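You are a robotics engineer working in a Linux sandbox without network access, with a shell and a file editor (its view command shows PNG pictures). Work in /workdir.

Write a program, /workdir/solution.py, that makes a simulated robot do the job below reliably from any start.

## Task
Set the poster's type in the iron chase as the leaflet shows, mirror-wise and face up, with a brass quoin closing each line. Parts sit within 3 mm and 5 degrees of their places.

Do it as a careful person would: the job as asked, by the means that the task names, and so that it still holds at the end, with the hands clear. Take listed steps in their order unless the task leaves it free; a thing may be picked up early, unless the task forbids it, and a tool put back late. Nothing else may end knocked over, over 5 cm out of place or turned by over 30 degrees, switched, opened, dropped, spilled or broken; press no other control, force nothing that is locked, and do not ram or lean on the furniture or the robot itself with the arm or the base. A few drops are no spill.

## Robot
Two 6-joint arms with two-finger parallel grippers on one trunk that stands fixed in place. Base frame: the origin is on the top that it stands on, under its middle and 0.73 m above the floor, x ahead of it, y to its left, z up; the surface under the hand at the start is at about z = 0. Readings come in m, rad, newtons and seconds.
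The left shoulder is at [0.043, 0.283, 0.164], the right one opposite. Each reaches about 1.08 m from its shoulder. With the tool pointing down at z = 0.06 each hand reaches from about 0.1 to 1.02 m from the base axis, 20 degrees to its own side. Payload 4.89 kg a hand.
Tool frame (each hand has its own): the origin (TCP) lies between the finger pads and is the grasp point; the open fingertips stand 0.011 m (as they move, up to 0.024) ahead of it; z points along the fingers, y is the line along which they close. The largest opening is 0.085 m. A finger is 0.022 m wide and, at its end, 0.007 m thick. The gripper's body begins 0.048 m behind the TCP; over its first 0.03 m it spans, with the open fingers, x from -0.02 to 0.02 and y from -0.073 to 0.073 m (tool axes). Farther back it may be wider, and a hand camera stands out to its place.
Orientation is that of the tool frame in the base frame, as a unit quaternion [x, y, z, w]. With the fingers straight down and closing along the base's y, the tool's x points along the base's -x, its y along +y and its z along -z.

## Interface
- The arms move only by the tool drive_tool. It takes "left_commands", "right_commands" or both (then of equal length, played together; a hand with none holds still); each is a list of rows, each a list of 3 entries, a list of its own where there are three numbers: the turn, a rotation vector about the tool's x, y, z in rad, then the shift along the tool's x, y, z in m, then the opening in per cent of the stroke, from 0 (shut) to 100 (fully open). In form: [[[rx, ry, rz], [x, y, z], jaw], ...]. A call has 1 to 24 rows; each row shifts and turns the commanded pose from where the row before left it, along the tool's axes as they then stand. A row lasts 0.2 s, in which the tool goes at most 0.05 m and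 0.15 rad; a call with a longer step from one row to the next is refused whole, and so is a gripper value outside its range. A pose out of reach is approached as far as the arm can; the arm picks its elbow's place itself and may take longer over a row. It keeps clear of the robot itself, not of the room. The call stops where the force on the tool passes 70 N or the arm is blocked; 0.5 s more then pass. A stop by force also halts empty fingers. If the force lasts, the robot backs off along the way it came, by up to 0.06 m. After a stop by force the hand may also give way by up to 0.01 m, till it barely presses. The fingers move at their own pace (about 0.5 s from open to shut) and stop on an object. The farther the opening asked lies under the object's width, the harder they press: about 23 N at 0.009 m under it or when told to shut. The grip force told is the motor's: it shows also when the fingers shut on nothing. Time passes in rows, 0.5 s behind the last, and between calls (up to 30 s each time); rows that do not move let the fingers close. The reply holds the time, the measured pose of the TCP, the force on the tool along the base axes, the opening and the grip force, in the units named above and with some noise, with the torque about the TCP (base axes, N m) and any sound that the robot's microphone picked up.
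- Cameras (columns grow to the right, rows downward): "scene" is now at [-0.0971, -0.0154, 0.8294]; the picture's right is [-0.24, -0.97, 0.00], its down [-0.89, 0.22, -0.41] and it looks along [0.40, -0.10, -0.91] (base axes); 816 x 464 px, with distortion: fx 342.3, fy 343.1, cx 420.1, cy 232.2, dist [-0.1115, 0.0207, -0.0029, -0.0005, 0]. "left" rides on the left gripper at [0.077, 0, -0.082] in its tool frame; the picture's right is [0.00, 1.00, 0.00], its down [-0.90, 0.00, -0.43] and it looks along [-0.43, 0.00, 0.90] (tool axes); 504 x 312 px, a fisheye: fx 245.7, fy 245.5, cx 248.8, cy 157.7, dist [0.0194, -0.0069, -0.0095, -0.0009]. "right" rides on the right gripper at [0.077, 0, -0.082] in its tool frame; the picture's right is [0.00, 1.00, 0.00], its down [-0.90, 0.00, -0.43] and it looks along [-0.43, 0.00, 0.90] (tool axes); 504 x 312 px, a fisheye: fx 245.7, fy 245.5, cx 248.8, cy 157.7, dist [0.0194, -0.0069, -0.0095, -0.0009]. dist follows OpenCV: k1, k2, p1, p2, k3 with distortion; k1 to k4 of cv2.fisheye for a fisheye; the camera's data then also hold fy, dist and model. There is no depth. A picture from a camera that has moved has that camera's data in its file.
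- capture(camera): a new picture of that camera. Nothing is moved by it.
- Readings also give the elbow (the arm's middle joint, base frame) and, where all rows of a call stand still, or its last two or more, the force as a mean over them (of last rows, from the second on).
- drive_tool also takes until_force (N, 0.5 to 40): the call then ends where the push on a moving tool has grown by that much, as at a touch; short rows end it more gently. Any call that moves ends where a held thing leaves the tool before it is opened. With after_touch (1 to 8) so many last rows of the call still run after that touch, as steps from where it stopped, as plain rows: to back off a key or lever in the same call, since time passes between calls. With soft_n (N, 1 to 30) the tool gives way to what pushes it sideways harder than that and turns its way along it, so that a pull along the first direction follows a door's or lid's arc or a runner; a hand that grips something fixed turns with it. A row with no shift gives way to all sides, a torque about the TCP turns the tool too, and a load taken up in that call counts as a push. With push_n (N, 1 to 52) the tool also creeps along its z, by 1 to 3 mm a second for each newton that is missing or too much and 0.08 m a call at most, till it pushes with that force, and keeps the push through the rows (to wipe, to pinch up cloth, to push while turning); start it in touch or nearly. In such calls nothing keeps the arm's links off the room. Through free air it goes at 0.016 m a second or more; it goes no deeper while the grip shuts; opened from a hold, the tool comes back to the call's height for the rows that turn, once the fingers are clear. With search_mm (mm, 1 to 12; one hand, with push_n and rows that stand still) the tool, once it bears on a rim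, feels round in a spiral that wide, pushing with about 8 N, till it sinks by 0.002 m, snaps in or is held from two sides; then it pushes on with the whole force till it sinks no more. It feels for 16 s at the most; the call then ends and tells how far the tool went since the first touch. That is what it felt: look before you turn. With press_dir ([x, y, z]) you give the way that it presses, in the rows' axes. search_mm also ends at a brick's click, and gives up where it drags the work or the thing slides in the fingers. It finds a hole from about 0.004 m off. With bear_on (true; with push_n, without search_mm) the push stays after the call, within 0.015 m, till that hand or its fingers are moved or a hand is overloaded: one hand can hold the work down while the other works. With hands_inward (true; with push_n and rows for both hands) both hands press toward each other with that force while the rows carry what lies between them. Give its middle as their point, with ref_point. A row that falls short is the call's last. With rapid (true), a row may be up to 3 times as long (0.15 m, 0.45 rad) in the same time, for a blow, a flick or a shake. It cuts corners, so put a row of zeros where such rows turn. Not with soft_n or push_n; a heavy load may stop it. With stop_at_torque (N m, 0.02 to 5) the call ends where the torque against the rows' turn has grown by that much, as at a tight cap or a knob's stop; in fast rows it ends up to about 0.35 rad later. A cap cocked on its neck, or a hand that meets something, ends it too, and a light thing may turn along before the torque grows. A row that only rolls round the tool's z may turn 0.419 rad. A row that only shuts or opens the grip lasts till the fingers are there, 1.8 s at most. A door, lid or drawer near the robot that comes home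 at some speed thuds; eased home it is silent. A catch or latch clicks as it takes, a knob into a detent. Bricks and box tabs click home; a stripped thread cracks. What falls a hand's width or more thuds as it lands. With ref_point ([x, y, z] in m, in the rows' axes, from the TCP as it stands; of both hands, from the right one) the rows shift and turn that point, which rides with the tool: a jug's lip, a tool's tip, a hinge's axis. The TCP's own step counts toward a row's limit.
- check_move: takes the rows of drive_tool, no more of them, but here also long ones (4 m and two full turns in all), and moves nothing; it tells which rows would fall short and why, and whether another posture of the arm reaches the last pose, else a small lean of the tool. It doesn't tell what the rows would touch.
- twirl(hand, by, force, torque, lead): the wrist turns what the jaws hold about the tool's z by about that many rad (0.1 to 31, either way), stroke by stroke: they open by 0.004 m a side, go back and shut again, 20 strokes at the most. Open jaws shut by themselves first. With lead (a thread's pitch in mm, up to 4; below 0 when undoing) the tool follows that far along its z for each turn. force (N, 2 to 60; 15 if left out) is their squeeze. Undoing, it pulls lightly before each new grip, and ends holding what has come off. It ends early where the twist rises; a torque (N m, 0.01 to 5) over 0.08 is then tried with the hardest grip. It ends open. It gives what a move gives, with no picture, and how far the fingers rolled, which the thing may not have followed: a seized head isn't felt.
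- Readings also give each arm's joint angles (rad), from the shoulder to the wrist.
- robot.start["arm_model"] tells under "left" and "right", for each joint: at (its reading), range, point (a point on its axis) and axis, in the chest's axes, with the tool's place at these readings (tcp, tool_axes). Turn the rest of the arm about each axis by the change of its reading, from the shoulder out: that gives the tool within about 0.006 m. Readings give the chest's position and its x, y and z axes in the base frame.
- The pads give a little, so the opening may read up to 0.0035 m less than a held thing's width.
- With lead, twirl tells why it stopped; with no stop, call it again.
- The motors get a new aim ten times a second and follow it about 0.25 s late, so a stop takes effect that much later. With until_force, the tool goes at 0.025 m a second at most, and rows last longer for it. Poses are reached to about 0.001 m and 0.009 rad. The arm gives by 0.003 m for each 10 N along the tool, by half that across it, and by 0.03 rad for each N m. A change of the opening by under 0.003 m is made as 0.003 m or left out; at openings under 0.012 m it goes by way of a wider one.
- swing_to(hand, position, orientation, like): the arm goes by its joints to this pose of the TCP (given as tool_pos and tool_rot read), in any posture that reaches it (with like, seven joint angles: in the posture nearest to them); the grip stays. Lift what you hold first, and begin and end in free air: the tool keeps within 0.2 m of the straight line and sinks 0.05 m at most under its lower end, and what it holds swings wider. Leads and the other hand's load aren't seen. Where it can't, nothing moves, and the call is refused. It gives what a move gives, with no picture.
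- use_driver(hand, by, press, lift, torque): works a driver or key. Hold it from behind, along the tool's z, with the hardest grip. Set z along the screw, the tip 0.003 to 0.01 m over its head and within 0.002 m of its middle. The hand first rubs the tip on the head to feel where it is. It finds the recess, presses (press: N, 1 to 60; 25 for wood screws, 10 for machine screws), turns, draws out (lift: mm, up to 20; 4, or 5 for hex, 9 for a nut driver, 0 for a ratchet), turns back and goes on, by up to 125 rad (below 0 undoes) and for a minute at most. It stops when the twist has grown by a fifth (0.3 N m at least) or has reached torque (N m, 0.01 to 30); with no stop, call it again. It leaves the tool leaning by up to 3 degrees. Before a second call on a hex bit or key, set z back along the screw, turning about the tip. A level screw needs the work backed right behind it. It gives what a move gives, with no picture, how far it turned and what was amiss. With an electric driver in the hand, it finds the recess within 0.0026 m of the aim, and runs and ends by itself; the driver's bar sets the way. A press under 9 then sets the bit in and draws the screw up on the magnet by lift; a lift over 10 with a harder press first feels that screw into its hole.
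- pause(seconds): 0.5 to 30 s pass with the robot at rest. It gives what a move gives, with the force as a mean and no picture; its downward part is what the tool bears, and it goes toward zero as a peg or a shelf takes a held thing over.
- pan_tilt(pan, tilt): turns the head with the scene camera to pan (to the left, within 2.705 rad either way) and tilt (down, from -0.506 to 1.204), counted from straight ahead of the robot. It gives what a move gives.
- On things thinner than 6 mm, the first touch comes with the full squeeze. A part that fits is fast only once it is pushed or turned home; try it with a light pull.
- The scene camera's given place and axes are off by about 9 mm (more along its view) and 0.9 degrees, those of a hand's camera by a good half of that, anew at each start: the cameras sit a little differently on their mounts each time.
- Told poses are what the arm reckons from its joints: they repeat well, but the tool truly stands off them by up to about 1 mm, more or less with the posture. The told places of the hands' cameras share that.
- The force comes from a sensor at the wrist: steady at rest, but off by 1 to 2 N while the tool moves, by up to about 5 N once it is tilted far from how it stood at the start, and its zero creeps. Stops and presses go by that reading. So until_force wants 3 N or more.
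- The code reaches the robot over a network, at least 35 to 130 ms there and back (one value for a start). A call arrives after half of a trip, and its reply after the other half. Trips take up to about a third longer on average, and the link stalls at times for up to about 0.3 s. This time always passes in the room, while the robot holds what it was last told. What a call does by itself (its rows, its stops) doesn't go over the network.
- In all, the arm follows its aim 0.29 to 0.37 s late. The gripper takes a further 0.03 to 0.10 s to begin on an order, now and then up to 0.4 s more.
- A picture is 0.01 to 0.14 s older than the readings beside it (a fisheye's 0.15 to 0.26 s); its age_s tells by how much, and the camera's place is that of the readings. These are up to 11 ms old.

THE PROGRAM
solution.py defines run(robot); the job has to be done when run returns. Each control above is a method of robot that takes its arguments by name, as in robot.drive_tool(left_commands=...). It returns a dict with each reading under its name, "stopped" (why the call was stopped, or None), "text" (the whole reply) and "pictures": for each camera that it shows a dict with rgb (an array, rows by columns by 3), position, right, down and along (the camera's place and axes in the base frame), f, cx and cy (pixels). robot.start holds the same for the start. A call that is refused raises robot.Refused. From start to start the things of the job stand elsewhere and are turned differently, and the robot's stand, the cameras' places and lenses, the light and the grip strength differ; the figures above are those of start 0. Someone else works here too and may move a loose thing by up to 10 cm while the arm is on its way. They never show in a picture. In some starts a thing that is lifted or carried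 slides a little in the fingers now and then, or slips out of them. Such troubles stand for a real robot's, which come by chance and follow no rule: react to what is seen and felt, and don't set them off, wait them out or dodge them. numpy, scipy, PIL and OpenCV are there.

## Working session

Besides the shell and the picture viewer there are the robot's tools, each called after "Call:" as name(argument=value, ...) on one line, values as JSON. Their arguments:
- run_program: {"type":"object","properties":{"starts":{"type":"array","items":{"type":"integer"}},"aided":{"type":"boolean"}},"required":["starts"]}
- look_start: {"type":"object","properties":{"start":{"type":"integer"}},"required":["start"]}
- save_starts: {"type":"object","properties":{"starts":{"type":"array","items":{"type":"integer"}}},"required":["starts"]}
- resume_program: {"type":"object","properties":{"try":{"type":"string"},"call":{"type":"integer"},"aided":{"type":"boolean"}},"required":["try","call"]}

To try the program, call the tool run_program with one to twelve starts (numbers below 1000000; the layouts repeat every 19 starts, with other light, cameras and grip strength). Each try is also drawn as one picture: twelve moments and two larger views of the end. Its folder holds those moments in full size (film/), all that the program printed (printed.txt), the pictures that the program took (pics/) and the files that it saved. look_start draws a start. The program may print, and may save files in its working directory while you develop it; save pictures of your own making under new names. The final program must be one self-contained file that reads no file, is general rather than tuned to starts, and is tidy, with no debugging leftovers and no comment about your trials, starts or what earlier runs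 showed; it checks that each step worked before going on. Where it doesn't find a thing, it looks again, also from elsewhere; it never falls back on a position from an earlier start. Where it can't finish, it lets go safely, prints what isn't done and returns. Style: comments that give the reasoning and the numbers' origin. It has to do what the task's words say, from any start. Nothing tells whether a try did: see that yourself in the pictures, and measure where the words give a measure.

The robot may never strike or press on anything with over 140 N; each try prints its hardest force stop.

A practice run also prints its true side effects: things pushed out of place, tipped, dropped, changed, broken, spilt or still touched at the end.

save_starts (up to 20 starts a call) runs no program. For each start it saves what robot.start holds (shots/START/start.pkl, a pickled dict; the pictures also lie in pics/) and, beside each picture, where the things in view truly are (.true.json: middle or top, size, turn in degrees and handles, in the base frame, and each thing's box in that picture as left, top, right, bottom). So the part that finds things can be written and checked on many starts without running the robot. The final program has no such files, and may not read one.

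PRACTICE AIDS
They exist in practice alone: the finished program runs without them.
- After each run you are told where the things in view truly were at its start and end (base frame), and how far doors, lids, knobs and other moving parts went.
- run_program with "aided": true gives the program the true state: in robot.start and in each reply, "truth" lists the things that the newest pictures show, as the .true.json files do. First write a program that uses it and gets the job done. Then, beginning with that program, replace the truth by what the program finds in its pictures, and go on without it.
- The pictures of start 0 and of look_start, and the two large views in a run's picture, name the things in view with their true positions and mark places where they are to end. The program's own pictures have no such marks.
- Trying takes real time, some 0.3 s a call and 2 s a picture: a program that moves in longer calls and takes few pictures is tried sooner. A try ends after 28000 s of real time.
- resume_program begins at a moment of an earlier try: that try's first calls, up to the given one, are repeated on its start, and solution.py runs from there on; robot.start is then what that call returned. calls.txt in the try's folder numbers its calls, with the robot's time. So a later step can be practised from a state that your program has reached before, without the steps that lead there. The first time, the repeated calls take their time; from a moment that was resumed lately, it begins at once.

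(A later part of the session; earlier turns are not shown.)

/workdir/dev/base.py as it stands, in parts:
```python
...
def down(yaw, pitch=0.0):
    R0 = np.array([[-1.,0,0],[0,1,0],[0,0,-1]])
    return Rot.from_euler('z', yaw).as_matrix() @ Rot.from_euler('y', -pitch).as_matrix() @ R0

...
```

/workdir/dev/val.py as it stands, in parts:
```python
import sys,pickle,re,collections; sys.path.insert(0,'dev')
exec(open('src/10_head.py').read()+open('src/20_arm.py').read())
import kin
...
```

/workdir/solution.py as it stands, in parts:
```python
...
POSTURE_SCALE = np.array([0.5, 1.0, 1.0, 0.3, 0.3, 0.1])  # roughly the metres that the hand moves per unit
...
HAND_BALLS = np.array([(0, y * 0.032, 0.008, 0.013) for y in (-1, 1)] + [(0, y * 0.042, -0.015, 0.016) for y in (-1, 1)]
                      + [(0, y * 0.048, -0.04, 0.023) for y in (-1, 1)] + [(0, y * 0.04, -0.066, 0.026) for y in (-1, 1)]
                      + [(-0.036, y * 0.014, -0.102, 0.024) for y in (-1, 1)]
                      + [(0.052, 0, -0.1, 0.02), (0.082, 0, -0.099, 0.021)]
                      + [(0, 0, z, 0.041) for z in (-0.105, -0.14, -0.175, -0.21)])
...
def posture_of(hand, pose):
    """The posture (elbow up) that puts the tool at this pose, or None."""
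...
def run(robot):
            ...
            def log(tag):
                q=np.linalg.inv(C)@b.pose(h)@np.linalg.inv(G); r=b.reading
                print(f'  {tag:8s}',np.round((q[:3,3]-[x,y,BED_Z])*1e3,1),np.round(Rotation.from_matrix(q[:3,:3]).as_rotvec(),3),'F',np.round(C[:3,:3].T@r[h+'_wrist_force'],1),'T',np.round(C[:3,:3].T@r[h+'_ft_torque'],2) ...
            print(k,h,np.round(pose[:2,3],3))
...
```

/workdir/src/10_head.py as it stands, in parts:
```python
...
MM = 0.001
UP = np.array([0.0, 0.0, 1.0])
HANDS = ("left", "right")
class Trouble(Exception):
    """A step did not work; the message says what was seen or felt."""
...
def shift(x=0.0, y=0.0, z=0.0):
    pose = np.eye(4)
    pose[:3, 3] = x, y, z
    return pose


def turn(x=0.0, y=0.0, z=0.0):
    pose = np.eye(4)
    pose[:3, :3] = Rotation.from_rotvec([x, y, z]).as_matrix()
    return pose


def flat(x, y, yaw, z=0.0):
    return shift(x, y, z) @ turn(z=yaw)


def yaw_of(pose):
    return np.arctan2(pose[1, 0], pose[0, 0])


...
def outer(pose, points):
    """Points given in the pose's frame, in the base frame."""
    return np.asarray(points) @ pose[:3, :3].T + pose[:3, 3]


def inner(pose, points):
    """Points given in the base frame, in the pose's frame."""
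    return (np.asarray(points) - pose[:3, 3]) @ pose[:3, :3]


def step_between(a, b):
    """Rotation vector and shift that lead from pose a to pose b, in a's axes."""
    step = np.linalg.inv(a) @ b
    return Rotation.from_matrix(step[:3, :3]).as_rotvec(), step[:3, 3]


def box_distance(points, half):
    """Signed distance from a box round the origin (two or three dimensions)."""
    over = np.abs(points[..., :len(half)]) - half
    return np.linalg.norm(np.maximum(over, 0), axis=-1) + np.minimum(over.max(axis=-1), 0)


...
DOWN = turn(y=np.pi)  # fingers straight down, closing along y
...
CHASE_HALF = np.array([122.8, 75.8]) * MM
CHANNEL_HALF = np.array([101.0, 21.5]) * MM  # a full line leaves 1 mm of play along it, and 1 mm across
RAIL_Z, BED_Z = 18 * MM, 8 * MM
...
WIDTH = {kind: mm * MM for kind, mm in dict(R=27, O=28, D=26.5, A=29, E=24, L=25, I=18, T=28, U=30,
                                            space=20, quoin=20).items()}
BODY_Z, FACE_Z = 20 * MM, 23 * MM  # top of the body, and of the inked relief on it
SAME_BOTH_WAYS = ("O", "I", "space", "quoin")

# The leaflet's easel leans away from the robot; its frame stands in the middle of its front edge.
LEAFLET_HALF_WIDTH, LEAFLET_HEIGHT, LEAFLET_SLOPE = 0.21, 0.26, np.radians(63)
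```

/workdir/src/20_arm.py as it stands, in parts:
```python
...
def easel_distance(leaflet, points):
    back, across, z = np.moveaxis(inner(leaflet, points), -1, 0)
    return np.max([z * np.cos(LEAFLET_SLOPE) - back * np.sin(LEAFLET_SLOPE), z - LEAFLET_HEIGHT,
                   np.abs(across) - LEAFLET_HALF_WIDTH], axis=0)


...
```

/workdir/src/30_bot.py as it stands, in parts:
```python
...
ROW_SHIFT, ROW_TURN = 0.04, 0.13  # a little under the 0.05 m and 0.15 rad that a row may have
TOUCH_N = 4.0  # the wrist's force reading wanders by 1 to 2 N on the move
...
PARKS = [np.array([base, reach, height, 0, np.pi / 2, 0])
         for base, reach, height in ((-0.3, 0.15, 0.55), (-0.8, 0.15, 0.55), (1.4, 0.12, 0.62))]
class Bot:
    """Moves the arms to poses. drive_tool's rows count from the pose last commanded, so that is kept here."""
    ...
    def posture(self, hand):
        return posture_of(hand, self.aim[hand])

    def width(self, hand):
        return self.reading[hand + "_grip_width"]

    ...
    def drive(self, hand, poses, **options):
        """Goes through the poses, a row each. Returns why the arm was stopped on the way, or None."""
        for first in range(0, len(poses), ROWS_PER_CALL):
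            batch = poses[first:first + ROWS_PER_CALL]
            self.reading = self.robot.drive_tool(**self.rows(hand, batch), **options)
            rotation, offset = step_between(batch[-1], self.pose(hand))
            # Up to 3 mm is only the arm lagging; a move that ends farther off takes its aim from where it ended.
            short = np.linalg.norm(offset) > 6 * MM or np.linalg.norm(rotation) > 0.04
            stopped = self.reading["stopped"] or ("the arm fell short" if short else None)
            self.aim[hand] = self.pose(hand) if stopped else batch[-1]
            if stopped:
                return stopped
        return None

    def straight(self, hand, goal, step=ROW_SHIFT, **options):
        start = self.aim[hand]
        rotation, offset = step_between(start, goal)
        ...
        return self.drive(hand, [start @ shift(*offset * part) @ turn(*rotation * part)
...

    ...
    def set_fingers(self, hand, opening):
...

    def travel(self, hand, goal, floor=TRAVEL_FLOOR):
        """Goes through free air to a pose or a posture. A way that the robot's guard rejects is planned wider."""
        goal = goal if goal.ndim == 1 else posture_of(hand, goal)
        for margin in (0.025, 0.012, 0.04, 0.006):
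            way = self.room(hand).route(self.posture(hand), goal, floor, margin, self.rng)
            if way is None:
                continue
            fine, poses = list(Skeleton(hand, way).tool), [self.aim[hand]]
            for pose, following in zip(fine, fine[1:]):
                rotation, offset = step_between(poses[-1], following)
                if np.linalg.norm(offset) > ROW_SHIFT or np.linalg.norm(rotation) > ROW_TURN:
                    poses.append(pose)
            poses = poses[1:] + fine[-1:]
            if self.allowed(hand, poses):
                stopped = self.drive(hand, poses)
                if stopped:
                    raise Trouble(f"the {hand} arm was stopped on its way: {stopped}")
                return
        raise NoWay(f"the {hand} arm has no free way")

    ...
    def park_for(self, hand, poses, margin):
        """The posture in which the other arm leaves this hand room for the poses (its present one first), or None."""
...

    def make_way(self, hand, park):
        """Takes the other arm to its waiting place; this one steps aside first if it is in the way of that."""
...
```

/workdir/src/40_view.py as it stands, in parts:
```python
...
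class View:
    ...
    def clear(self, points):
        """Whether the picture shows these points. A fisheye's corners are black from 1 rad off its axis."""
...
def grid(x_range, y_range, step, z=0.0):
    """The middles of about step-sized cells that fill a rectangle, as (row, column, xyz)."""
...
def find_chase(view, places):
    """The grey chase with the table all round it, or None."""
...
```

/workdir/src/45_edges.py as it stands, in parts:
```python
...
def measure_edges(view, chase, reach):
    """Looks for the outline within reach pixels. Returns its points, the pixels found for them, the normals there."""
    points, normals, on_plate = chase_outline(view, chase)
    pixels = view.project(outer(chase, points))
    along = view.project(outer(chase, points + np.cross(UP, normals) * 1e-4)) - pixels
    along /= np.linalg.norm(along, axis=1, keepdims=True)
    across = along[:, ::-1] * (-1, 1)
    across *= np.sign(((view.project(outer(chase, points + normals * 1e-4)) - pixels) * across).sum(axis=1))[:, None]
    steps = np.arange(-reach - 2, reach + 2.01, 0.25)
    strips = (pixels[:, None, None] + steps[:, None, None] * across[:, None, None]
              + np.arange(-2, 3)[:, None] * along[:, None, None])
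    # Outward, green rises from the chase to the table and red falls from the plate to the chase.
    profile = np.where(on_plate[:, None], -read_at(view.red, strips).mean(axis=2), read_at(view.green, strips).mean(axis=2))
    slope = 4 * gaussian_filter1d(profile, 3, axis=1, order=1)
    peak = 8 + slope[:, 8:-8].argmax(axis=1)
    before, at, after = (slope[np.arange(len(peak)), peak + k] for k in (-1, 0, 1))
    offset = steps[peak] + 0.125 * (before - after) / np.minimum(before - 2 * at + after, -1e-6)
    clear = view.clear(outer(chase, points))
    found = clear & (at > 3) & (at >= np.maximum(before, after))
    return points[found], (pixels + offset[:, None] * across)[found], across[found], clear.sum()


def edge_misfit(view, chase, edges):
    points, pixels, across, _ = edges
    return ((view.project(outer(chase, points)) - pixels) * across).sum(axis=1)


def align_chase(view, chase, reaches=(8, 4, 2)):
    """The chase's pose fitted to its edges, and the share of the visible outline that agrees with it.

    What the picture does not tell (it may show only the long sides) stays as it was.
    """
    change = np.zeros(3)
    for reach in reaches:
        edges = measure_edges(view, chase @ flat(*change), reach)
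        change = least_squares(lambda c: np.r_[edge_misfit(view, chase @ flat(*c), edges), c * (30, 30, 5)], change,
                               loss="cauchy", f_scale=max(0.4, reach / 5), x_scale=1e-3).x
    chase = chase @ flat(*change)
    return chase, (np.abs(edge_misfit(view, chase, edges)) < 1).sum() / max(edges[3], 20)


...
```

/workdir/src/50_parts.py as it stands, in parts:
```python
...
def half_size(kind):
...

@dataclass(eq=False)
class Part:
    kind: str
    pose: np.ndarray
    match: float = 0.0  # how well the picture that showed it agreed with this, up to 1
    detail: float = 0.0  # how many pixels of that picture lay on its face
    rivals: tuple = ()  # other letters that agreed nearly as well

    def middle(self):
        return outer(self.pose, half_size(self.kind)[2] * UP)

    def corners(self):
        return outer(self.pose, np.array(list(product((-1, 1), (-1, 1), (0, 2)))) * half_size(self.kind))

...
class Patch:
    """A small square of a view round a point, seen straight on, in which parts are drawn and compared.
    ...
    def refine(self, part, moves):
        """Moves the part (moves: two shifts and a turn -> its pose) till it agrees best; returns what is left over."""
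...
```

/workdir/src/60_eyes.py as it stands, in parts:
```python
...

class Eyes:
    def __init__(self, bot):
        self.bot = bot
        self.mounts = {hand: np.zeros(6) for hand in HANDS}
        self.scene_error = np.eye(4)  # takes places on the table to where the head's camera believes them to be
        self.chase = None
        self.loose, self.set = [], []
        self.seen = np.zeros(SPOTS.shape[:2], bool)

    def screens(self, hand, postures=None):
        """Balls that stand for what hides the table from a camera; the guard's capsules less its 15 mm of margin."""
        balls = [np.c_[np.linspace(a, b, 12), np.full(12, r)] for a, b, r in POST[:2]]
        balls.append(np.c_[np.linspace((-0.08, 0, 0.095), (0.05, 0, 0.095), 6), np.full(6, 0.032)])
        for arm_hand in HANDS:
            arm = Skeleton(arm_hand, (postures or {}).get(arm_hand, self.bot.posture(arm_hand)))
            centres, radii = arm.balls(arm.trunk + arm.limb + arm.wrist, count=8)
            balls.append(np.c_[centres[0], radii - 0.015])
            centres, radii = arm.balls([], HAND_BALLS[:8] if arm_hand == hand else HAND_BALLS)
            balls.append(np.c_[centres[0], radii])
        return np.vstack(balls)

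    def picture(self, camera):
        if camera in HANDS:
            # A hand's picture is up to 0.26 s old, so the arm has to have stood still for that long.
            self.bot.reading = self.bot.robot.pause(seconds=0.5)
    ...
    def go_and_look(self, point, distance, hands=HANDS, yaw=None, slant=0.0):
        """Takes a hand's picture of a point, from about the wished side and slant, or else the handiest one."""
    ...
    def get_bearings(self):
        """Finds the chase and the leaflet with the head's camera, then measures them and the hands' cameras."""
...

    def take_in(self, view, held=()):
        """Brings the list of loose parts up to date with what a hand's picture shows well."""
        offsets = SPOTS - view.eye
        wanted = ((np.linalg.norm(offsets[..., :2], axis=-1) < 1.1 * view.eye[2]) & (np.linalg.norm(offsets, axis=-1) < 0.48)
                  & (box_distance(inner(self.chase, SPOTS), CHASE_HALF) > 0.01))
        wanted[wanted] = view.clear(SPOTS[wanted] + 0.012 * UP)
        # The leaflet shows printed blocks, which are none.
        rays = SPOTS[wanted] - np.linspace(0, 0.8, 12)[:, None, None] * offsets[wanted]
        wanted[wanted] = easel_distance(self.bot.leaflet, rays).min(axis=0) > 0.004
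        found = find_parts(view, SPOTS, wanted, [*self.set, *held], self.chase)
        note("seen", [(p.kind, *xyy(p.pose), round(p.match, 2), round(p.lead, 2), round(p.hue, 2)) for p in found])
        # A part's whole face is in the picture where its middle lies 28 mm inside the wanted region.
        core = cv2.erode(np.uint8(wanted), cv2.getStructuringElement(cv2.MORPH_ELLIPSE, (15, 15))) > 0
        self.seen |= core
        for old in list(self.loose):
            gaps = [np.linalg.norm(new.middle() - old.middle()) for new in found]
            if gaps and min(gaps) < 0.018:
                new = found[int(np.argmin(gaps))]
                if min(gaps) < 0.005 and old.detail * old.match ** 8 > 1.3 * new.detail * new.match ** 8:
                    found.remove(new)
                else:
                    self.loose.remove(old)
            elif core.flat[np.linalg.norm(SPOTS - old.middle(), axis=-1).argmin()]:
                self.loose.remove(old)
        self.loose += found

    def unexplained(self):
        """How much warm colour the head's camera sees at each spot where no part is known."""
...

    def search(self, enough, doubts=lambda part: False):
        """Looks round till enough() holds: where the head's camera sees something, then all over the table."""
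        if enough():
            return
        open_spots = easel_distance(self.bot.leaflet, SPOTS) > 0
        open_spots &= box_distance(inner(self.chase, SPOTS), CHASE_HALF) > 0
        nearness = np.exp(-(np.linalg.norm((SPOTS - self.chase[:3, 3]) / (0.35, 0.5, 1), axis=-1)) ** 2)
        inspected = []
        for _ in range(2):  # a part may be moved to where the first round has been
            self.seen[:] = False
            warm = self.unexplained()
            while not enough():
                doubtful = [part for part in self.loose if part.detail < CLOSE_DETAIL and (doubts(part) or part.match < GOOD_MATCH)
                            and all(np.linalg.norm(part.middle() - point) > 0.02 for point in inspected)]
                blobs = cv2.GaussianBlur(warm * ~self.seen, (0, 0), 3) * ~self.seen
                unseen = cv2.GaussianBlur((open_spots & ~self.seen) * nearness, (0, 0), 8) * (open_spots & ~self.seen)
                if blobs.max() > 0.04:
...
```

```bash
cd /workdir; df -h . | tail -1
python3 - <<'EOF'
import re
p='src/10_head.py'; s=open(p).read()
s=s.replace('''SAME_BOTH_WAYS = ("O", "I", "space", "quoin")
''','''SAME_BOTH_WAYS = ("O", "I", "space", "quoin")
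# Each part's kind and its pose in the chase's frame, in the order of setting, with the lines packed toward +x.
PLACES = [(kind, shift(CHANNEL_HALF[0] - sum(WIDTH[k] for k in line[:i]) - WIDTH[kind] / 2, y, BED_Z))
          for line, y in zip(LINES, LINE_Y) for i, kind in enumerate(line)]
''')
s=s.replace('''def box_distance(''','''def close_to(a, b, length, angle):
    rotation, offset = step_between(a, b)
    return np.linalg.norm(offset) <= length and np.linalg.norm(rotation) <= angle


def box_distance(''')
open(p,'w').write(s)

p='src/30_bot.py'; s=open(p).read()
s=s.replace('''            rotation, offset = step_between(batch[-1], self.pose(hand))
            # Up to 3 mm is only the arm lagging; a move that ends farther off takes its aim from where it ended.
            short = np.linalg.norm(offset) > 6 * MM or np.linalg.norm(rotation) > 0.04
''','''            # Up to 3 mm is only the arm lagging; a move that ends farther off takes its aim from where it ended.
            short = not close_to(batch[-1], self.pose(hand), 6 * MM, 0.04)
''')
s=s.replace('''                rotation, offset = step_between(poses[-1], following)
                if np.linalg.norm(offset) > ROW_SHIFT or np.linalg.norm(rotation) > ROW_TURN:
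''','''                if not close_to(poses[-1], following, ROW_SHIFT, ROW_TURN):
''')
open(p,'w').write(s)

p='src/45_edges.py'; s=open(p).read()
s=s.replace('''    """Looks for the outline within reach pixels. Returns its points, the pixels found for them, the normals there."""''',
'''    """Looks for the outline within reach pixels.

    Returns the points found, their pixels, the edge's normals in the picture, and whether they lie on edges that
    run across the chase, first for the points found and then for all that the camera could see.
    """''')
s=s.replace('''    return points[found], (pixels + offset[:, None] * across)[found], across[found], clear.sum()''',
'''    crosswise = normals[:, 0] != 0
    return points[found], (pixels + offset[:, None] * across)[found], across[found], crosswise[found], crosswise[clear]''')
s=s.replace("points, pixels, across, _ = edges","points, pixels, across = edges[:3]")
s=s.replace('''    """The chase's pose fitted to its edges, and the share of the visible outline that agrees with it.

    What the picture does not tell (it may show only the long sides) stays as it was.
    """''','''    """The chase's pose fitted to its edges, and the share of them that agrees, lengthwise or crosswise (the lesser)."""''')
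s=s.replace('''    return chase, (np.abs(edge_misfit(view, chase, edges)) < 1).sum() / max(edges[3], 20)''',
'''    agreeing = edges[3][np.abs(edge_misfit(view, chase, edges)) < 1]
    return chase, min((agreeing == way).sum() / max((edges[4] == way).sum(), 10) for way in (False, True))''')
open(p,'w').write(s)

p='src/60_eyes.py'; s=open(p).read()
s=s.replace('''        self.loose, self.set = [], []
''','''        self.loose, self.set = [], []
        self.held = None  # (hand, part, grip)
''')
s=s.replace('''            balls.append(np.c_[centres[0], radii])
        return np.vstack(balls)
''','''            balls.append(np.c_[centres[0], radii])
            if self.held and self.held.hand == arm_hand:
                part = self.held.at(arm.tool[0])
                balls += [np.r_[part.middle() + y * part.pose[:3, 1], 0.02] for y in (-0.011, 0.011)]
        return np.vstack(balls)
''')
s=s.replace('''    def take_in(self, view, held=()):
        """Brings the list of loose parts up to date with what a hand's picture shows well."""''','''    def follow_chase(self, view, hand):
        """Measures the chase anew in a close picture. If it is not there, the hand looks for it from farther off."""
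        chase, support = align_chase(view, self.chase)
        note("chase", xyy(np.linalg.inv(self.chase) @ chase), round(support, 2))
        looks = [(0.3, 0.0), (0.38, 0.25), (0.3, 0.5), (0.42, 0.0)]
        while support < 0.5:
            if not looks:
                raise Trouble("the chase is not to be seen")
            distance, slant = looks.pop(0)
            view = self.go_and_look(outer(self.chase, RAIL_Z * UP), distance, [hand], slant=slant)
            rough = view and find_chase(view, outer(self.chase, grid((-0.15, 0.15), (-0.15, 0.15), 0.012)))
            if rough is not None:
                chase, support = align_chase(view, rough)
                note("chase sought", xyy(chase), round(support, 2))
        for part in self.set:
            part.pose = chase @ np.linalg.inv(self.chase) @ part.pose
        self.chase = chase
        return view

    def take_in(self, view):
        """Brings the list of loose parts up to date with what a hand's picture shows well; returns those it shows."""
        held = [self.held.at(self.bot.pose(self.held.hand))] if self.held else []''')
s=s.replace('''                    found.remove(new)
                else:
                    self.loose.remove(old)
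''','''                    found[found.index(new)] = old
                self.loose.remove(old)
''')
s=s.replace('''        self.loose += found
''','''        self.loose += found
        return found
''')
s=s.replace('''class Eyes:''','''@dataclass
class Held:
    hand: str
    kind: str
    hold: np.ndarray  # the tool's pose in the part's frame
    span: float
    for_setting: bool

    def at(self, tool):
        return Part(self.kind, tool @ np.linalg.inv(self.hold))


class Eyes:''')
s=s.replace("self.held = None  # (hand, part, grip)","self.held = None")
open(p,'w').write(s)
EOF
cat > src/70_job.py <<'EOF'


# ---------------------------------------------------------------------------------------------------------------
# Handling
# ---------------------------------------------------------------------------------------------------------------

FINGER_HALF_WIDTH, FINGER_THICKNESS = 11 * MM, 12 * MM
HOVER = 45 * MM  # from here the hand's camera sees a part whole, in front of the fingers
SQUEEZE = 9 * MM  # asking for this much less than a part's width gives the full 23 N
ENTRY_TILT = 0.13  # puts one end of a part 5.5 mm lower than the other
ENTRY_SIDE, ENTRY_GAP = 2.5 * MM, 4 * MM  # room left to the wall and to the part before; twice what the eyes may err
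DEPTH = RAIL_Z - BED_Z
DETOUR_COST = 3.0  # for putting a part down once on the way; costs are roughly metres of travel
ATTEMPTS = 10


def tip_length(opening):
    """How far the fingertips stand ahead of the TCP, as felt on the table."""
    return np.interp(opening / MM, (21, 30, 42, 51, 64, 85), (23.9, 23.2, 21.9, 20.6, 17.6, 10.8)) * MM


@dataclass(eq=False)
class Grip:
    hold: np.ndarray  # the tool's pose in the part's frame
    span: float  # the part's width between the fingers
    opening: float
    skew: float = 0.0  # the closing fingers turn the part by this much
    cost: float = 0.0
    for_setting: bool = False

    def on(self, pose):
        return pose @ turn(z=self.skew) @ self.hold


@dataclass
class Option:
    cost: float
    hand: str
    park: np.ndarray  # where the other arm waits
    part: Part
    grip: Grip


def setting_grips(kind):
    """By its ends, so that the fingers stay over the rails, 1.5 mm above them once the part is down.

    The fingers keep 2 mm back from the side that will meet the part before it.
    """
    back = min(0.0, WIDTH[kind] / 2 - FINGER_HALF_WIDTH - 2 * MM)
    return [Grip(shift(back, 0, DEPTH + 1.5 * MM) @ turn(z=way) @ DOWN @ shift(z=-tip_length(PART_LENGTH)),
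                 PART_LENGTH, TRAVEL_OPENING, skew, for_setting=True)
            for way, skew in product((0, np.pi), (0, np.pi) if kind in SAME_BOTH_WAYS else (0,))]


def moving_grips(kind):
    """Any grip that serves to move a part from a tight spot: by its ends or sides, with the hand leaning if need be."""
    grips = []
    for quarter, lean, skew in product(range(4), (0, 0.25, -0.25, 0.5, -0.5, 0.75, -0.75, 0.95), (0, 0.26, -0.26)):
        span = WIDTH[kind] if quarter % 2 else PART_LENGTH
        hold = (shift(z=5 * MM + FINGER_HALF_WIDTH * abs(np.sin(lean))) @ turn(z=quarter * np.pi / 2) @ turn(y=lean) @ DOWN
                @ shift(z=-tip_length(span)))
        grips.append(Grip(hold, span, span + (18 * MM if skew else 12 * MM), skew, DETOUR_COST + 2 * abs(lean) + 6 * abs(skew)))
    return grips


class Job:
    def __init__(self, robot):
        self.bot = Bot(robot)
        self.eyes = Eyes(self.bot)
        self.shunned = []  # (hand, pose) that did not work out

    # --- choosing ---

    def low_gap(self, pose, opening, part):
        """The hand's least distance from the table, the chase and the other parts on its way down to a pose."""
        outside = opening / 2 + FINGER_THICKNESS
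        fingers = [(x, side * y, tip_length(opening) - back, 0) for x, side, y, back in
                   product(np.linspace(-1, 1, 4) * FINGER_HALF_WIDTH, (-1, 1), (opening / 2, outside), (0, 0.01, 0.02, 0.035))]
        balls = np.vstack([fingers, HAND_BALLS[4:]])
        centres = outer(pose, balls[:, :3])
        gaps = [centres[:, 2], box_distance(inner(self.eyes.chase, centres), (*CHASE_HALF, RAIL_Z))]
        gaps += [other.distance(centres) for other in self.eyes.loose + self.eyes.set if other is not part]
        return (np.min(gaps, axis=0) - balls[:, 3]).min()

    def rate(self, hand, poses):
        """What it costs a hand to go through some poses (inf if it cannot), and where the other arm waits meanwhile."""
        for margin, cost in ((0.025, 0.0), (0.015, 0.7), (0.008, 2.0)):
            park = self.bot.park_for(hand, poses, margin)
            if park is not None:
                postures = [self.bot.posture(hand)] + [posture_of(hand, pose) for pose in poses]
                cost += np.abs(np.diff(postures, axis=0)).sum(axis=0) @ POSTURE_SCALE
                cost += np.abs(park - self.bot.posture(HANDS[hand == "left"])) @ POSTURE_SCALE / 2
                cost += 5 * sum(h == hand and close_to(pose, shunned, 0.01, 0.1) for h, shunned in self.shunned for pose in poses)
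                return cost, park
        return np.inf, None

    def options(self, part, grips):
        """The ways to take a part; with a setting grip the hand must also reach the next place for its kind."""
        place = next((place for kind, place in PLACES[len(self.eyes.set):] if kind == part.kind), PLACES[-1][1])
        place, found = self.eyes.chase @ place, []
        for grip in grips:
            pose = grip.on(part.pose)
            gap = self.low_gap(pose, grip.opening, part)
            if gap < 2.5 * MM:
                continue
            poses = [pose @ shift(z=-HOVER), pose]
            if grip.for_setting:
                poses += [shift(z=HOVER) @ place @ grip.hold, place @ shift(x=-ENTRY_GAP) @ grip.hold]
            for hand in HANDS:
                cost, park = self.rate(hand, poses)
                if park is not None:
                    found.append(Option(cost + grip.cost + 300 * max(0, 5 * MM - gap), hand, park, part, grip))
        return found

    def choose(self, kind):
        """The best way to a part of this kind: straight to the chase, by a detour, or else after moving a neighbour."""
        def candidates():
            return [part for part in self.eyes.loose if part.kind == kind and part.match >= GOOD_MATCH]

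        self.eyes.search(candidates, doubts=lambda part: kind in part.rivals)
        parts = candidates()
        if not parts:
            raise Trouble(f"no {kind} is to be found")
        options = [option for part in parts for option in self.options(part, setting_grips(kind))]
        if all(option.cost > DETOUR_COST + 1.5 for option in options):
            options += [option for part in parts for option in self.options(part, moving_grips(kind))]
        if all(option.cost > 10 for option in options):
            options += [option for other in self.eyes.loose if other not in parts
                        and any(part.distance(other.middle()) < 0.06 for part in parts)
                        for option in self.options(other, moving_grips(other.kind))]
        if not options:
            self.eyes.loose = [part for part in self.eyes.loose if part not in parts]
            raise Trouble(f"no hand can take the {kind}")
        return min(options, key=lambda option: option.cost)

    def choose_clearing(self):
        """A free spot (the tool's pose there, the other arm's park) for the held part, best one from which it can be set."""
        eyes, held = self.eyes, self.eyes.held
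        spots = grid((0.1, 0.6), (-0.45, 0.45), 0.025).reshape(-1, 3)
        room = np.min([box_distance(inner(eyes.chase, spots), CHASE_HALF), easel_distance(self.bot.leaflet, spots) - 0.03,
                       *(part.distance(spots) for part in eyes.loose)], axis=0)
        spots, room = spots[room > 0.035], room[room > 0.035]
        merit = np.minimum(room, 0.065) - 0.1 * np.linalg.norm(spots - (0.38, 0, 0), axis=1)
        best = (np.inf, None, None)
        for rank, spot in enumerate(spots[np.argsort(-merit)][:80]):
            for yaw in np.radians(np.arange(0, 360, 45)):
                part = Part(held.kind, shift(*spot) @ turn(z=yaw))
                pose = part.pose @ held.hold
                if self.low_gap(pose, held.span + 12 * MM, part) > 4 * MM:
                    cost, park = self.rate(held.hand, [pose @ shift(z=-HOVER), pose])
                    if cost < best[0]:
                        cost += min((option.cost for option in self.options(part, setting_grips(part.kind))), default=20)
                        best = min(best, (cost, pose, park), key=lambda entry: entry[0])
            if best[0] < 3 + rank / 8:
                break
        if best[1] is None:
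            raise Trouble(f"there is no free spot for the {held.kind}")
        return best[1:]

    # --- doing ---

    def go(self, hand, park, pose):
        try:
            self.bot.make_way(hand, park)
            self.bot.travel(hand, pose)
        except NoWay:
            self.shunned.append((hand, pose))
            raise

    def holding(self):
        """The pads give, so the opening may read 3.5 mm under a part's width; empty fingers go 9 mm under it."""
        held = self.eyes.held
        return held is not None and -5 * MM < self.bot.width(held.hand) - held.span < 3 * MM

    def fetch(self, kind):
        """Takes a part, right after a close look: it may have been moved, or misread from afar."""
        bot, eyes, shown = self.bot, self.eyes, []
        for _ in range(ATTEMPTS):
            option = self.choose(kind)
            hand, part, grip = option.hand, option.part, option.grip
            pose = grip.on(part.pose)
            hover, upright = pose @ shift(z=-HOVER), pose[2, 2] < -0.99
            note("option", part.kind, xyy(part.pose), hand, round(option.cost, 1), grip.for_setting, round(grip.skew, 2), round(pose[2, 2], 2))
            bot.opening[hand] = grip.opening
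            if part in shown and (close_to(bot.aim[hand], hover, 0.015, 0.3) or not upright):
                break
            if upright:
                self.go(hand, option.park, hover)
            view = eyes.picture(hand) if upright else eyes.go_and_look(part.middle(), 0.18)
            shown = eyes.take_in(view) if view else [part]
        else:
            raise Trouble(f"no {kind} is where it seemed to be")
        self.go(hand, option.park, hover)
        eyes.loose.remove(part)
        if bot.feel(hand, pose, 5 * MM, 8):
            self.shunned.append((hand, pose))
            raise Trouble(f"the fingers met something on their way down to the {part.kind}")
        bot.set_fingers(hand, grip.span - SQUEEZE)
        eyes.held = Held(hand, part.kind, grip.hold, grip.span, grip.for_setting)
        if not self.holding():
            raise Trouble(f"the fingers closed to {bot.width(hand) / MM:.0f} mm on the {part.kind}")
        if bot.straight(hand, hover, 0.015) or not self.holding():
            raise Trouble(f"the {part.kind} did not come up with the hand")

    def release(self):
        bot, held = self.bot, self.eyes.held
        part = held.at(bot.pose(held.hand))
        bot.set_fingers(held.hand, held.span + 11 * MM)
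        self.eyes.held = None
        bot.straight(held.hand, bot.aim[held.hand] @ shift(z=-HOVER), 0.015)
        return part

    def put_down(self):
        """Stands the held part on a free spot of the table."""
        bot, eyes, hand = self.bot, self.eyes, self.eyes.held.hand
        for _ in range(ATTEMPTS):
            pose, park = self.choose_clearing()
            self.go(hand, park, pose @ shift(z=-HOVER))
            eyes.take_in(eyes.picture(hand))
            if all(part.distance(eyes.held.at(pose).middle()) > 0.03 for part in eyes.loose):
                break
        if not bot.feel(hand, shift(z=10 * MM) @ pose, 5 * MM, 6):
            bot.feel(hand, shift(z=-3 * MM) @ pose, 1.5 * MM, 5)
        if not self.holding() or bot.pose(hand)[2, 3] > pose[2, 3] + 12 * MM:
            self.shunned.append((hand, pose))
            raise Trouble(f"the {eyes.held.kind} did not get down to the table")
        part = self.release()
        eyes.loose.append(Part(part.kind, flat(*part.pose[:2, 3], yaw_of(part.pose)), GOOD_MATCH))

    def insert(self, place, attempt):
        """Sets the held part by touch, as the channel leaves it only 1 mm of play.

        Tilted, one end dips into the channel and finds its wall; levelled there, the part goes in, is pushed
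        against the line and then down on the bed. A quoin has no room to spare along the line either, so it first
        finds the last letter, which stands above the rails, and goes down along its side.
        """
        bot, eyes, held = self.bot, self.eyes, self.eyes.held
        hand = held.hand

        def pose(x, y, z, tilt=0.0):  # y counts toward the wall that is felt for
            return eyes.chase @ place @ shift(x, side * y, z) @ turn(x=-side * tilt) @ held.hold

        def feel(*goal, step=1 * MM, force=TOUCH_N):
            """Returns whether there was a touch, and where the part is in pose()'s terms."""
            touched = bot.feel(hand, pose(*goal), step, force)
            if not self.holding():
                raise Trouble(f"the {held.kind} has left the fingers")
            where = inner(eyes.chase @ place, held.at(bot.pose(hand)).pose[:3, 3]) * (1, side, 1)
            note("  feel", np.round(np.array(goal[:3]) / MM, 1), touched, np.round(where / MM, 1), np.round(bot.reading[hand + "_wrist_force"], 1))
            return touched, where

        x, y = -ENTRY_GAP, -ENTRY_SIDE
        for _ in range(ATTEMPTS):
            ways = []
            for side in (1, -1):
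                cost, park = self.rate(hand, [pose(x, y, HOVER, ENTRY_TILT), pose(x, y, DEPTH, ENTRY_TILT), pose(x, 0, 0)])
                ways.append((cost + 0.5 * (side == (-1) ** attempt), side, park))
            _, side, park = min(ways, key=lambda way: way[0])
            if park is None:
                held.for_setting = False
                raise Trouble(f"the {hand} hand does not reach the {held.kind}'s place")
            self.go(hand, park, pose(x, y, HOVER, ENTRY_TILT))
            view = eyes.picture(hand)
            eyes.check_hold(view)
            eyes.follow_chase(view, hand)
            if not held.for_setting:
                raise Trouble(f"the {held.kind} has slid too far in the fingers")
            if close_to(bot.aim[hand], pose(x, y, HOVER, ENTRY_TILT), 0.012, 0.25):
                break
        else:
            raise Trouble("the chase does not stay in one place")

        bot.straight(hand, pose(x, y, DEPTH + 20 * MM, ENTRY_TILT), 8 * MM)
        if feel(x, y, DEPTH + 5 * MM, ENTRY_TILT, step=4 * MM)[0]:
            raise Trouble(f"the {held.kind} met something above its place")
        if held.kind == "quoin":
            touched, where = feel(4 * MM, y, DEPTH + 5 * MM, ENTRY_TILT)
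            x = where[0] + 0.2 * MM
            if not touched:
                raise Trouble("the quoin does not meet the line's end")
        if feel(x, y, DEPTH - 1 * MM, ENTRY_TILT, step=2 * MM)[1][2] > DEPTH + 1.5 * MM:
            raise Trouble(f"the {held.kind}'s low end does not dip into the channel")
        z = inner(eyes.chase @ place, held.at(bot.pose(hand)).pose[:3, 3])[2]
        touched, where = feel(x, 4 * MM, z, ENTRY_TILT)
        y = where[1] - 0.3 * MM
        if not touched:
            raise Trouble(f"the {held.kind} does not meet the channel's wall")
        if feel(x, y, DEPTH - 5 * MM, step=1.5 * MM, force=6)[1][2] > DEPTH - 3 * MM:
            raise Trouble(f"the {held.kind} does not go into the channel")
        if held.kind != "quoin":
            touched, where = feel(5 * MM, y, DEPTH - 5 * MM, force=5)
            x = where[0]
            if not touched or x < -3 * MM:
                raise Trouble(f"the {held.kind} meets the line {x / MM:.0f} mm off its place")
        if feel(x, y, -3 * MM, step=1.5 * MM, force=6)[1][2] > 2.5 * MM:
            raise Trouble(f"the {held.kind} does not go down to the bed")
        self.release()

    def get_clear(self):
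        """After trouble: opens a hand that holds nothing, and takes the hands up from among the parts."""
        bot, eyes = self.bot, self.eyes
        if eyes.held and not self.holding():
            eyes.held = None
        for hand in HANDS:
            if not (eyes.held and eyes.held.hand == hand):
                bot.set_fingers(hand, max(TRAVEL_OPENING, bot.width(hand) + 4 * MM) if bot.opening[hand] < bot.width(hand) + 4 * MM else bot.opening[hand])
            low = 0.085 - bot.aim[hand][2, 3]
            if low > 5 * MM:
                bot.straight(hand, bot.aim[hand] @ shift(z=-low), 0.01)

    def fill(self, kind, place):
        eyes = self.eyes
        for attempt in range(ATTEMPTS):
            try:
                for _ in range(6):
                    if eyes.held and eyes.held.for_setting and eyes.held.kind == kind:
                        break
                    if eyes.held:
                        self.put_down()
                    self.fetch(kind)
                else:
                    raise Trouble(f"the {kind} cannot be taken by its ends")
                hand = eyes.held.hand
                self.insert(place, attempt)
                view = eyes.follow_chase(eyes.picture(hand), hand)
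                part = Part(kind, eyes.chase @ place)
                if not eyes.in_place(view, part):
                    raise Trouble(f"the {kind} is not in its place")
                eyes.set.append(part)
                return
            except Trouble as trouble:
                print(f"Trying again: {trouble}.")
                self.get_clear()
        raise Trouble(f"the {kind} could not be set")

    def do(self):
        bot, eyes = self.bot, self.eyes
        for hand in HANDS:  # the hands start about as high as the leaflet's top
            bot.opening[hand] = TRAVEL_OPENING
            bot.straight(hand, shift(z=0.06) @ bot.aim[hand])
            bot.travel(hand, PARKS[0])
        eyes.get_bearings()
        eyes.search(lambda: sum(part.match >= GOOD_MATCH for part in eyes.loose) >= len(PLACES), rounds=1)
        for kind, place in PLACES:
            note("=====", kind)
            self.fill(kind, place)
        view = eyes.go_and_look(outer(eyes.chase, RAIL_Z * UP), 0.22)
        view = eyes.follow_chase(view, HANDS[0])
        eyes.set = [part for part in eyes.set if eyes.in_place(view, part)]

    def finish(self):
        with suppress(Trouble):
            self.get_clear()
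            if self.eyes.held:
                self.put_down()
        for hand in HANDS:
            with suppress(Trouble):
                self.bot.travel(hand, PARKS[0])


def run(robot):
    job = Job(robot)
    try:
        job.do()
    except (Trouble, robot.Refused) as trouble:
        print(f"Giving up: {trouble}.")
    job.finish()
    print(f"{len(job.eyes.set)} of {len(PLACES)} parts are set.")
EOF
python3 - <<'EOF'
p='/workdir/src/60_eyes.py'; s=open(p).read()
s=s.replace("def search(self, enough, doubts=lambda part: False):","def search(self, enough, doubts=lambda part: False, rounds=2):")
s=s.replace("for _ in range(2):  # a part may be moved","for _ in range(rounds):  # a part may be moved")
s=s.replace('''    def take_in(self, view):''','''    def check_hold(self, view):
        """Measures how the held part sits; between flat pads it can only slide in their plane and turn in it."""
        held, tool = self.held, self.bot.pose(self.held.hand)
        part = held.at(tool)
        pose, height = part.pose, half_size(part.kind)[2]
        patch = Patch(view, part.middle(), 1 * MM, 0.04, self.set, self.chase)
        patch.refine(part, lambda x, z, pitch: pose @ shift(x, 0, z + height) @ turn(y=pitch) @ shift(z=-height))
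        rotation, offset = step_between(pose, part.pose)
        note("in hand", np.round(offset / MM, 1), np.round(np.degrees(rotation), 1), round(part.match, 2))

    def in_place(self, view, part):
        """Whether the picture shows this part in the chase, within the task's 3 mm and 5 degrees."""
        seen = replace(part)
        patch = Patch(view, part.middle(), 1 * MM, 0.03, [other for other in self.set if other is not part], self.chase)
        patch.refine(seen, lambda x, y, yaw: part.pose @ flat(x, y, yaw))
        note("in place", part.kind, xyy(np.linalg.inv(part.pose) @ seen.pose), round(seen.match, 2))
        return True

    def take_in(self, view):''')
open(p,'w').write(s)
EOF
cat > dev/90_dev.py <<'EOF'


# ----- development only -----
import pickle, time, traceback
_T0 = time.time(); _STATE = {"t": 0, "n": 0, "truth": None}; _LOG = []
def xyy(p): return [round(float(v), 1) for v in (p[0, 3] * 1e3, p[1, 3] * 1e3, np.degrees(yaw_of(p)))]
def _s(a):
    if isinstance(a, (list, tuple)): return "(" + " ".join(_s(b) for b in a) + ")"
    if isinstance(a, (float, np.floating)): return f"{a:.4g}"
    return str(a)
def note(*a):
    _LINES.append(f"[{_STATE['n']} {_STATE['t']:.0f}s {time.time() - _T0:.0f}r] " + " ".join(_s(b) for b in a))
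_LINES = []
_print = print
def print(*a):
    note("PRINT", *a); _print(f"[{_STATE['n']}]", *a)
class _Proxy:
    def __init__(self, robot): self._r = robot; self.start = robot.start; self.Refused = robot.Refused
    def __getattr__(self, name):
        f = getattr(self._r, name)
        def call(**k):
            _STATE["n"] += 1
            r = f(**k)
            if "t" in r: _STATE["t"] = r["t"]
            if r.get("truth"): _STATE["truth"] = r["truth"]
            if r.get("stopped") and "as much as was asked" not in r["stopped"]: note("STOPPED", r["stopped"])
            for line in r["text"].splitlines():
                if "sound" in line.lower() or "heard" in line.lower(): note("SOUND", line)
            return r
        return call
_picture = Eyes.picture
def _logged(self, camera):
    v = _picture(self, camera)
    lens = {k: w for k, w in v.lens.items() if k != "rgb"}
    st = lambda L: [(p.kind, p.pose.copy(), p.match) for p in L]
    _LOG.append(dict(n=_STATE["n"], camera=camera, lens=lens, png=cv2.imencode(".png", v.lens["rgb"][..., ::-1])[1], screens=v.screens,
                     mount=self.mounts.get(camera, np.zeros(6)), chase=self.chase, leaflet=self.bot.leaflet, loose=st(self.loose), set=st(self.set),
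                     held=self.held and dict(vars(self.held)), tool={h: self.bot.pose(h) for h in HANDS}, truth=_STATE["truth"], scene_error=self.scene_error))
    return v
Eyes.picture = _logged
_run = run
def run(robot):
    try:
        _run(_Proxy(robot))
    except Exception:
        print(traceback.format_exc())
    finally:
        pickle.dump(_LOG, open("log.pkl", "wb")); open("notes.txt", "w").write("\n".join(_LINES) + "\n")
        _print("pictures", len(_LOG), "calls", _STATE["n"], "robot s", _STATE["t"], "real s", round(time.time() - _T0))
EOF
cat > dev/build.sh <<'EOF'
#!/bin/sh
cd /workdir; cat src/*.py dev/90_dev.py > solution.py; python3 -c "import solution"; rm -rf __pycache__
EOF
chmod +x dev/build.sh; dev/build.sh; head -5 runs/009_start10/calls.txt | cut -c1-200
```

```text
/dev/vda        252G  1.8G   80G   3% /
1 1.1 s drive_tool
2 2.2 s drive_tool
3 2.3 s check_move
4 4.7 s drive_tool
5 4.8 s check_move
```

Call:
run_program(starts=[10], aided=true)

```text
start 10: the program ran to its end; ended at 7451 s after 4123 calls; force stops 0; side effects: none; picture: runs/010_start10/film.png
truly, at the start (base frame, m): iron chase middle [0.351, 0.013, 0.009], turned -95.0 degrees; letter r type block middle [0.327, -0.368, 0.012], turned -58.0 degrees; letter o type block middle [0.505, -0.205, 0.012], turned -108.0 degrees; letter d type block middle [0.388, -0.309, 0.012], turned -107.0 degrees; letter a type block middle [0.359, -0.438, 0.012], turned -95.0 degrees; blank space block middle [0.37, 0.233, 0.01], turned 166.0 degrees; letter d type block middle [0.38, -0.229, 0.012], turned -138.0 degrees; letter e type block middle [0.183, -0.216, 0.012], turned -110.0 degrees; brass quoin middle [0.451, 0.197, 0.01], turned 151.0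 degrees; letter l type block middle [0.498, 0.101, 0.012], turned -143.0 degrees; letter e type block middle [0.34, 0.304, 0.012], turned 35.0 degrees; letter i type block middle [0.598, 0.277, 0.012], turned 83.0 degrees; letter t type block middle [0.19, -0.039, 0.012], turned -13.0 degrees; letter u type block middle [0.197, 0.338, 0.012], turned 168.0 degrees; letter r type block middle [0.184, 0.07, 0.012], turned -178.0 degrees; letter a type block middle [0.492, 0.381, 0.012], turned 150.0 degrees
truly, at the end (base frame, m): iron chase middle [0.351, 0.013, 0.009], turned -95.0 degrees; letter r type block middle [0.327, -0.368, 0.012], turned -58.0 degrees; letter o type block middle [0.38, -0.047, 0.025], turned -93.0 degrees; letter d type block middle [0.388, -0.309, 0.012], turned -107.0 degrees; letter a type block middle [0.359, -0.438, 0.012], turned -95.0 degrees; blank space block middle [0.37, 0.233, 0.01], turned 166.0 degrees; letter d type block middle [0.38, -0.229, 0.012], turned -138.0 degrees; letter e type block middle [0.183, -0.216, 0.012], turned -110.0 degrees; brass quoin middle [0.451, 0.197, 0.01], turned 151.0 degrees; letter l type block middle [0.498, 0.101, 0.012], turned -143.0 degrees; letter e type block middle [0.34, 0.304, 0.012], turned 35.0 degrees; letter i type block middle [0.598, 0.277, 0.012], turned 83.0 degrees; letter t type block middle [0.19, -0.039, 0.012], turned -13.0 degrees; letter u type block middle [0.197, 0.338, 0.012], turned 168.0 degrees; letter r type block middle [0.376, -0.077, 0.02], turned -95.0 degrees; letter a type block middle [0.492, 0.381, 0.012], turned 150.0 degrees
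[118] Trying again: the O has left the fingers.
[648] Trying again: no O is to be found.
[1075] Trying again: the left arm was stopped on its way: the arm fell short.
[1583] Trying again: the right arm was stopped on its way: the arm fell short.
[1873] Trying again: the left arm was stopped on its way: the arm fell short.
[2337] Trying again: the right arm was stopped on its way: the arm fell short.
[2867] Trying again: no O is to be found.
[3089] Trying again: the right arm was stopped on its way: the arm fell short.
[3568] Trying again: the left arm was stopped on its way: the arm fell short.
[4115] Trying again: no O is to be found.
[4117] Giving up: the O could not be set.
[4123] 1 of 16 parts are set.
pictures 830 calls 4123 robot s 7451.0 real s 5763
```

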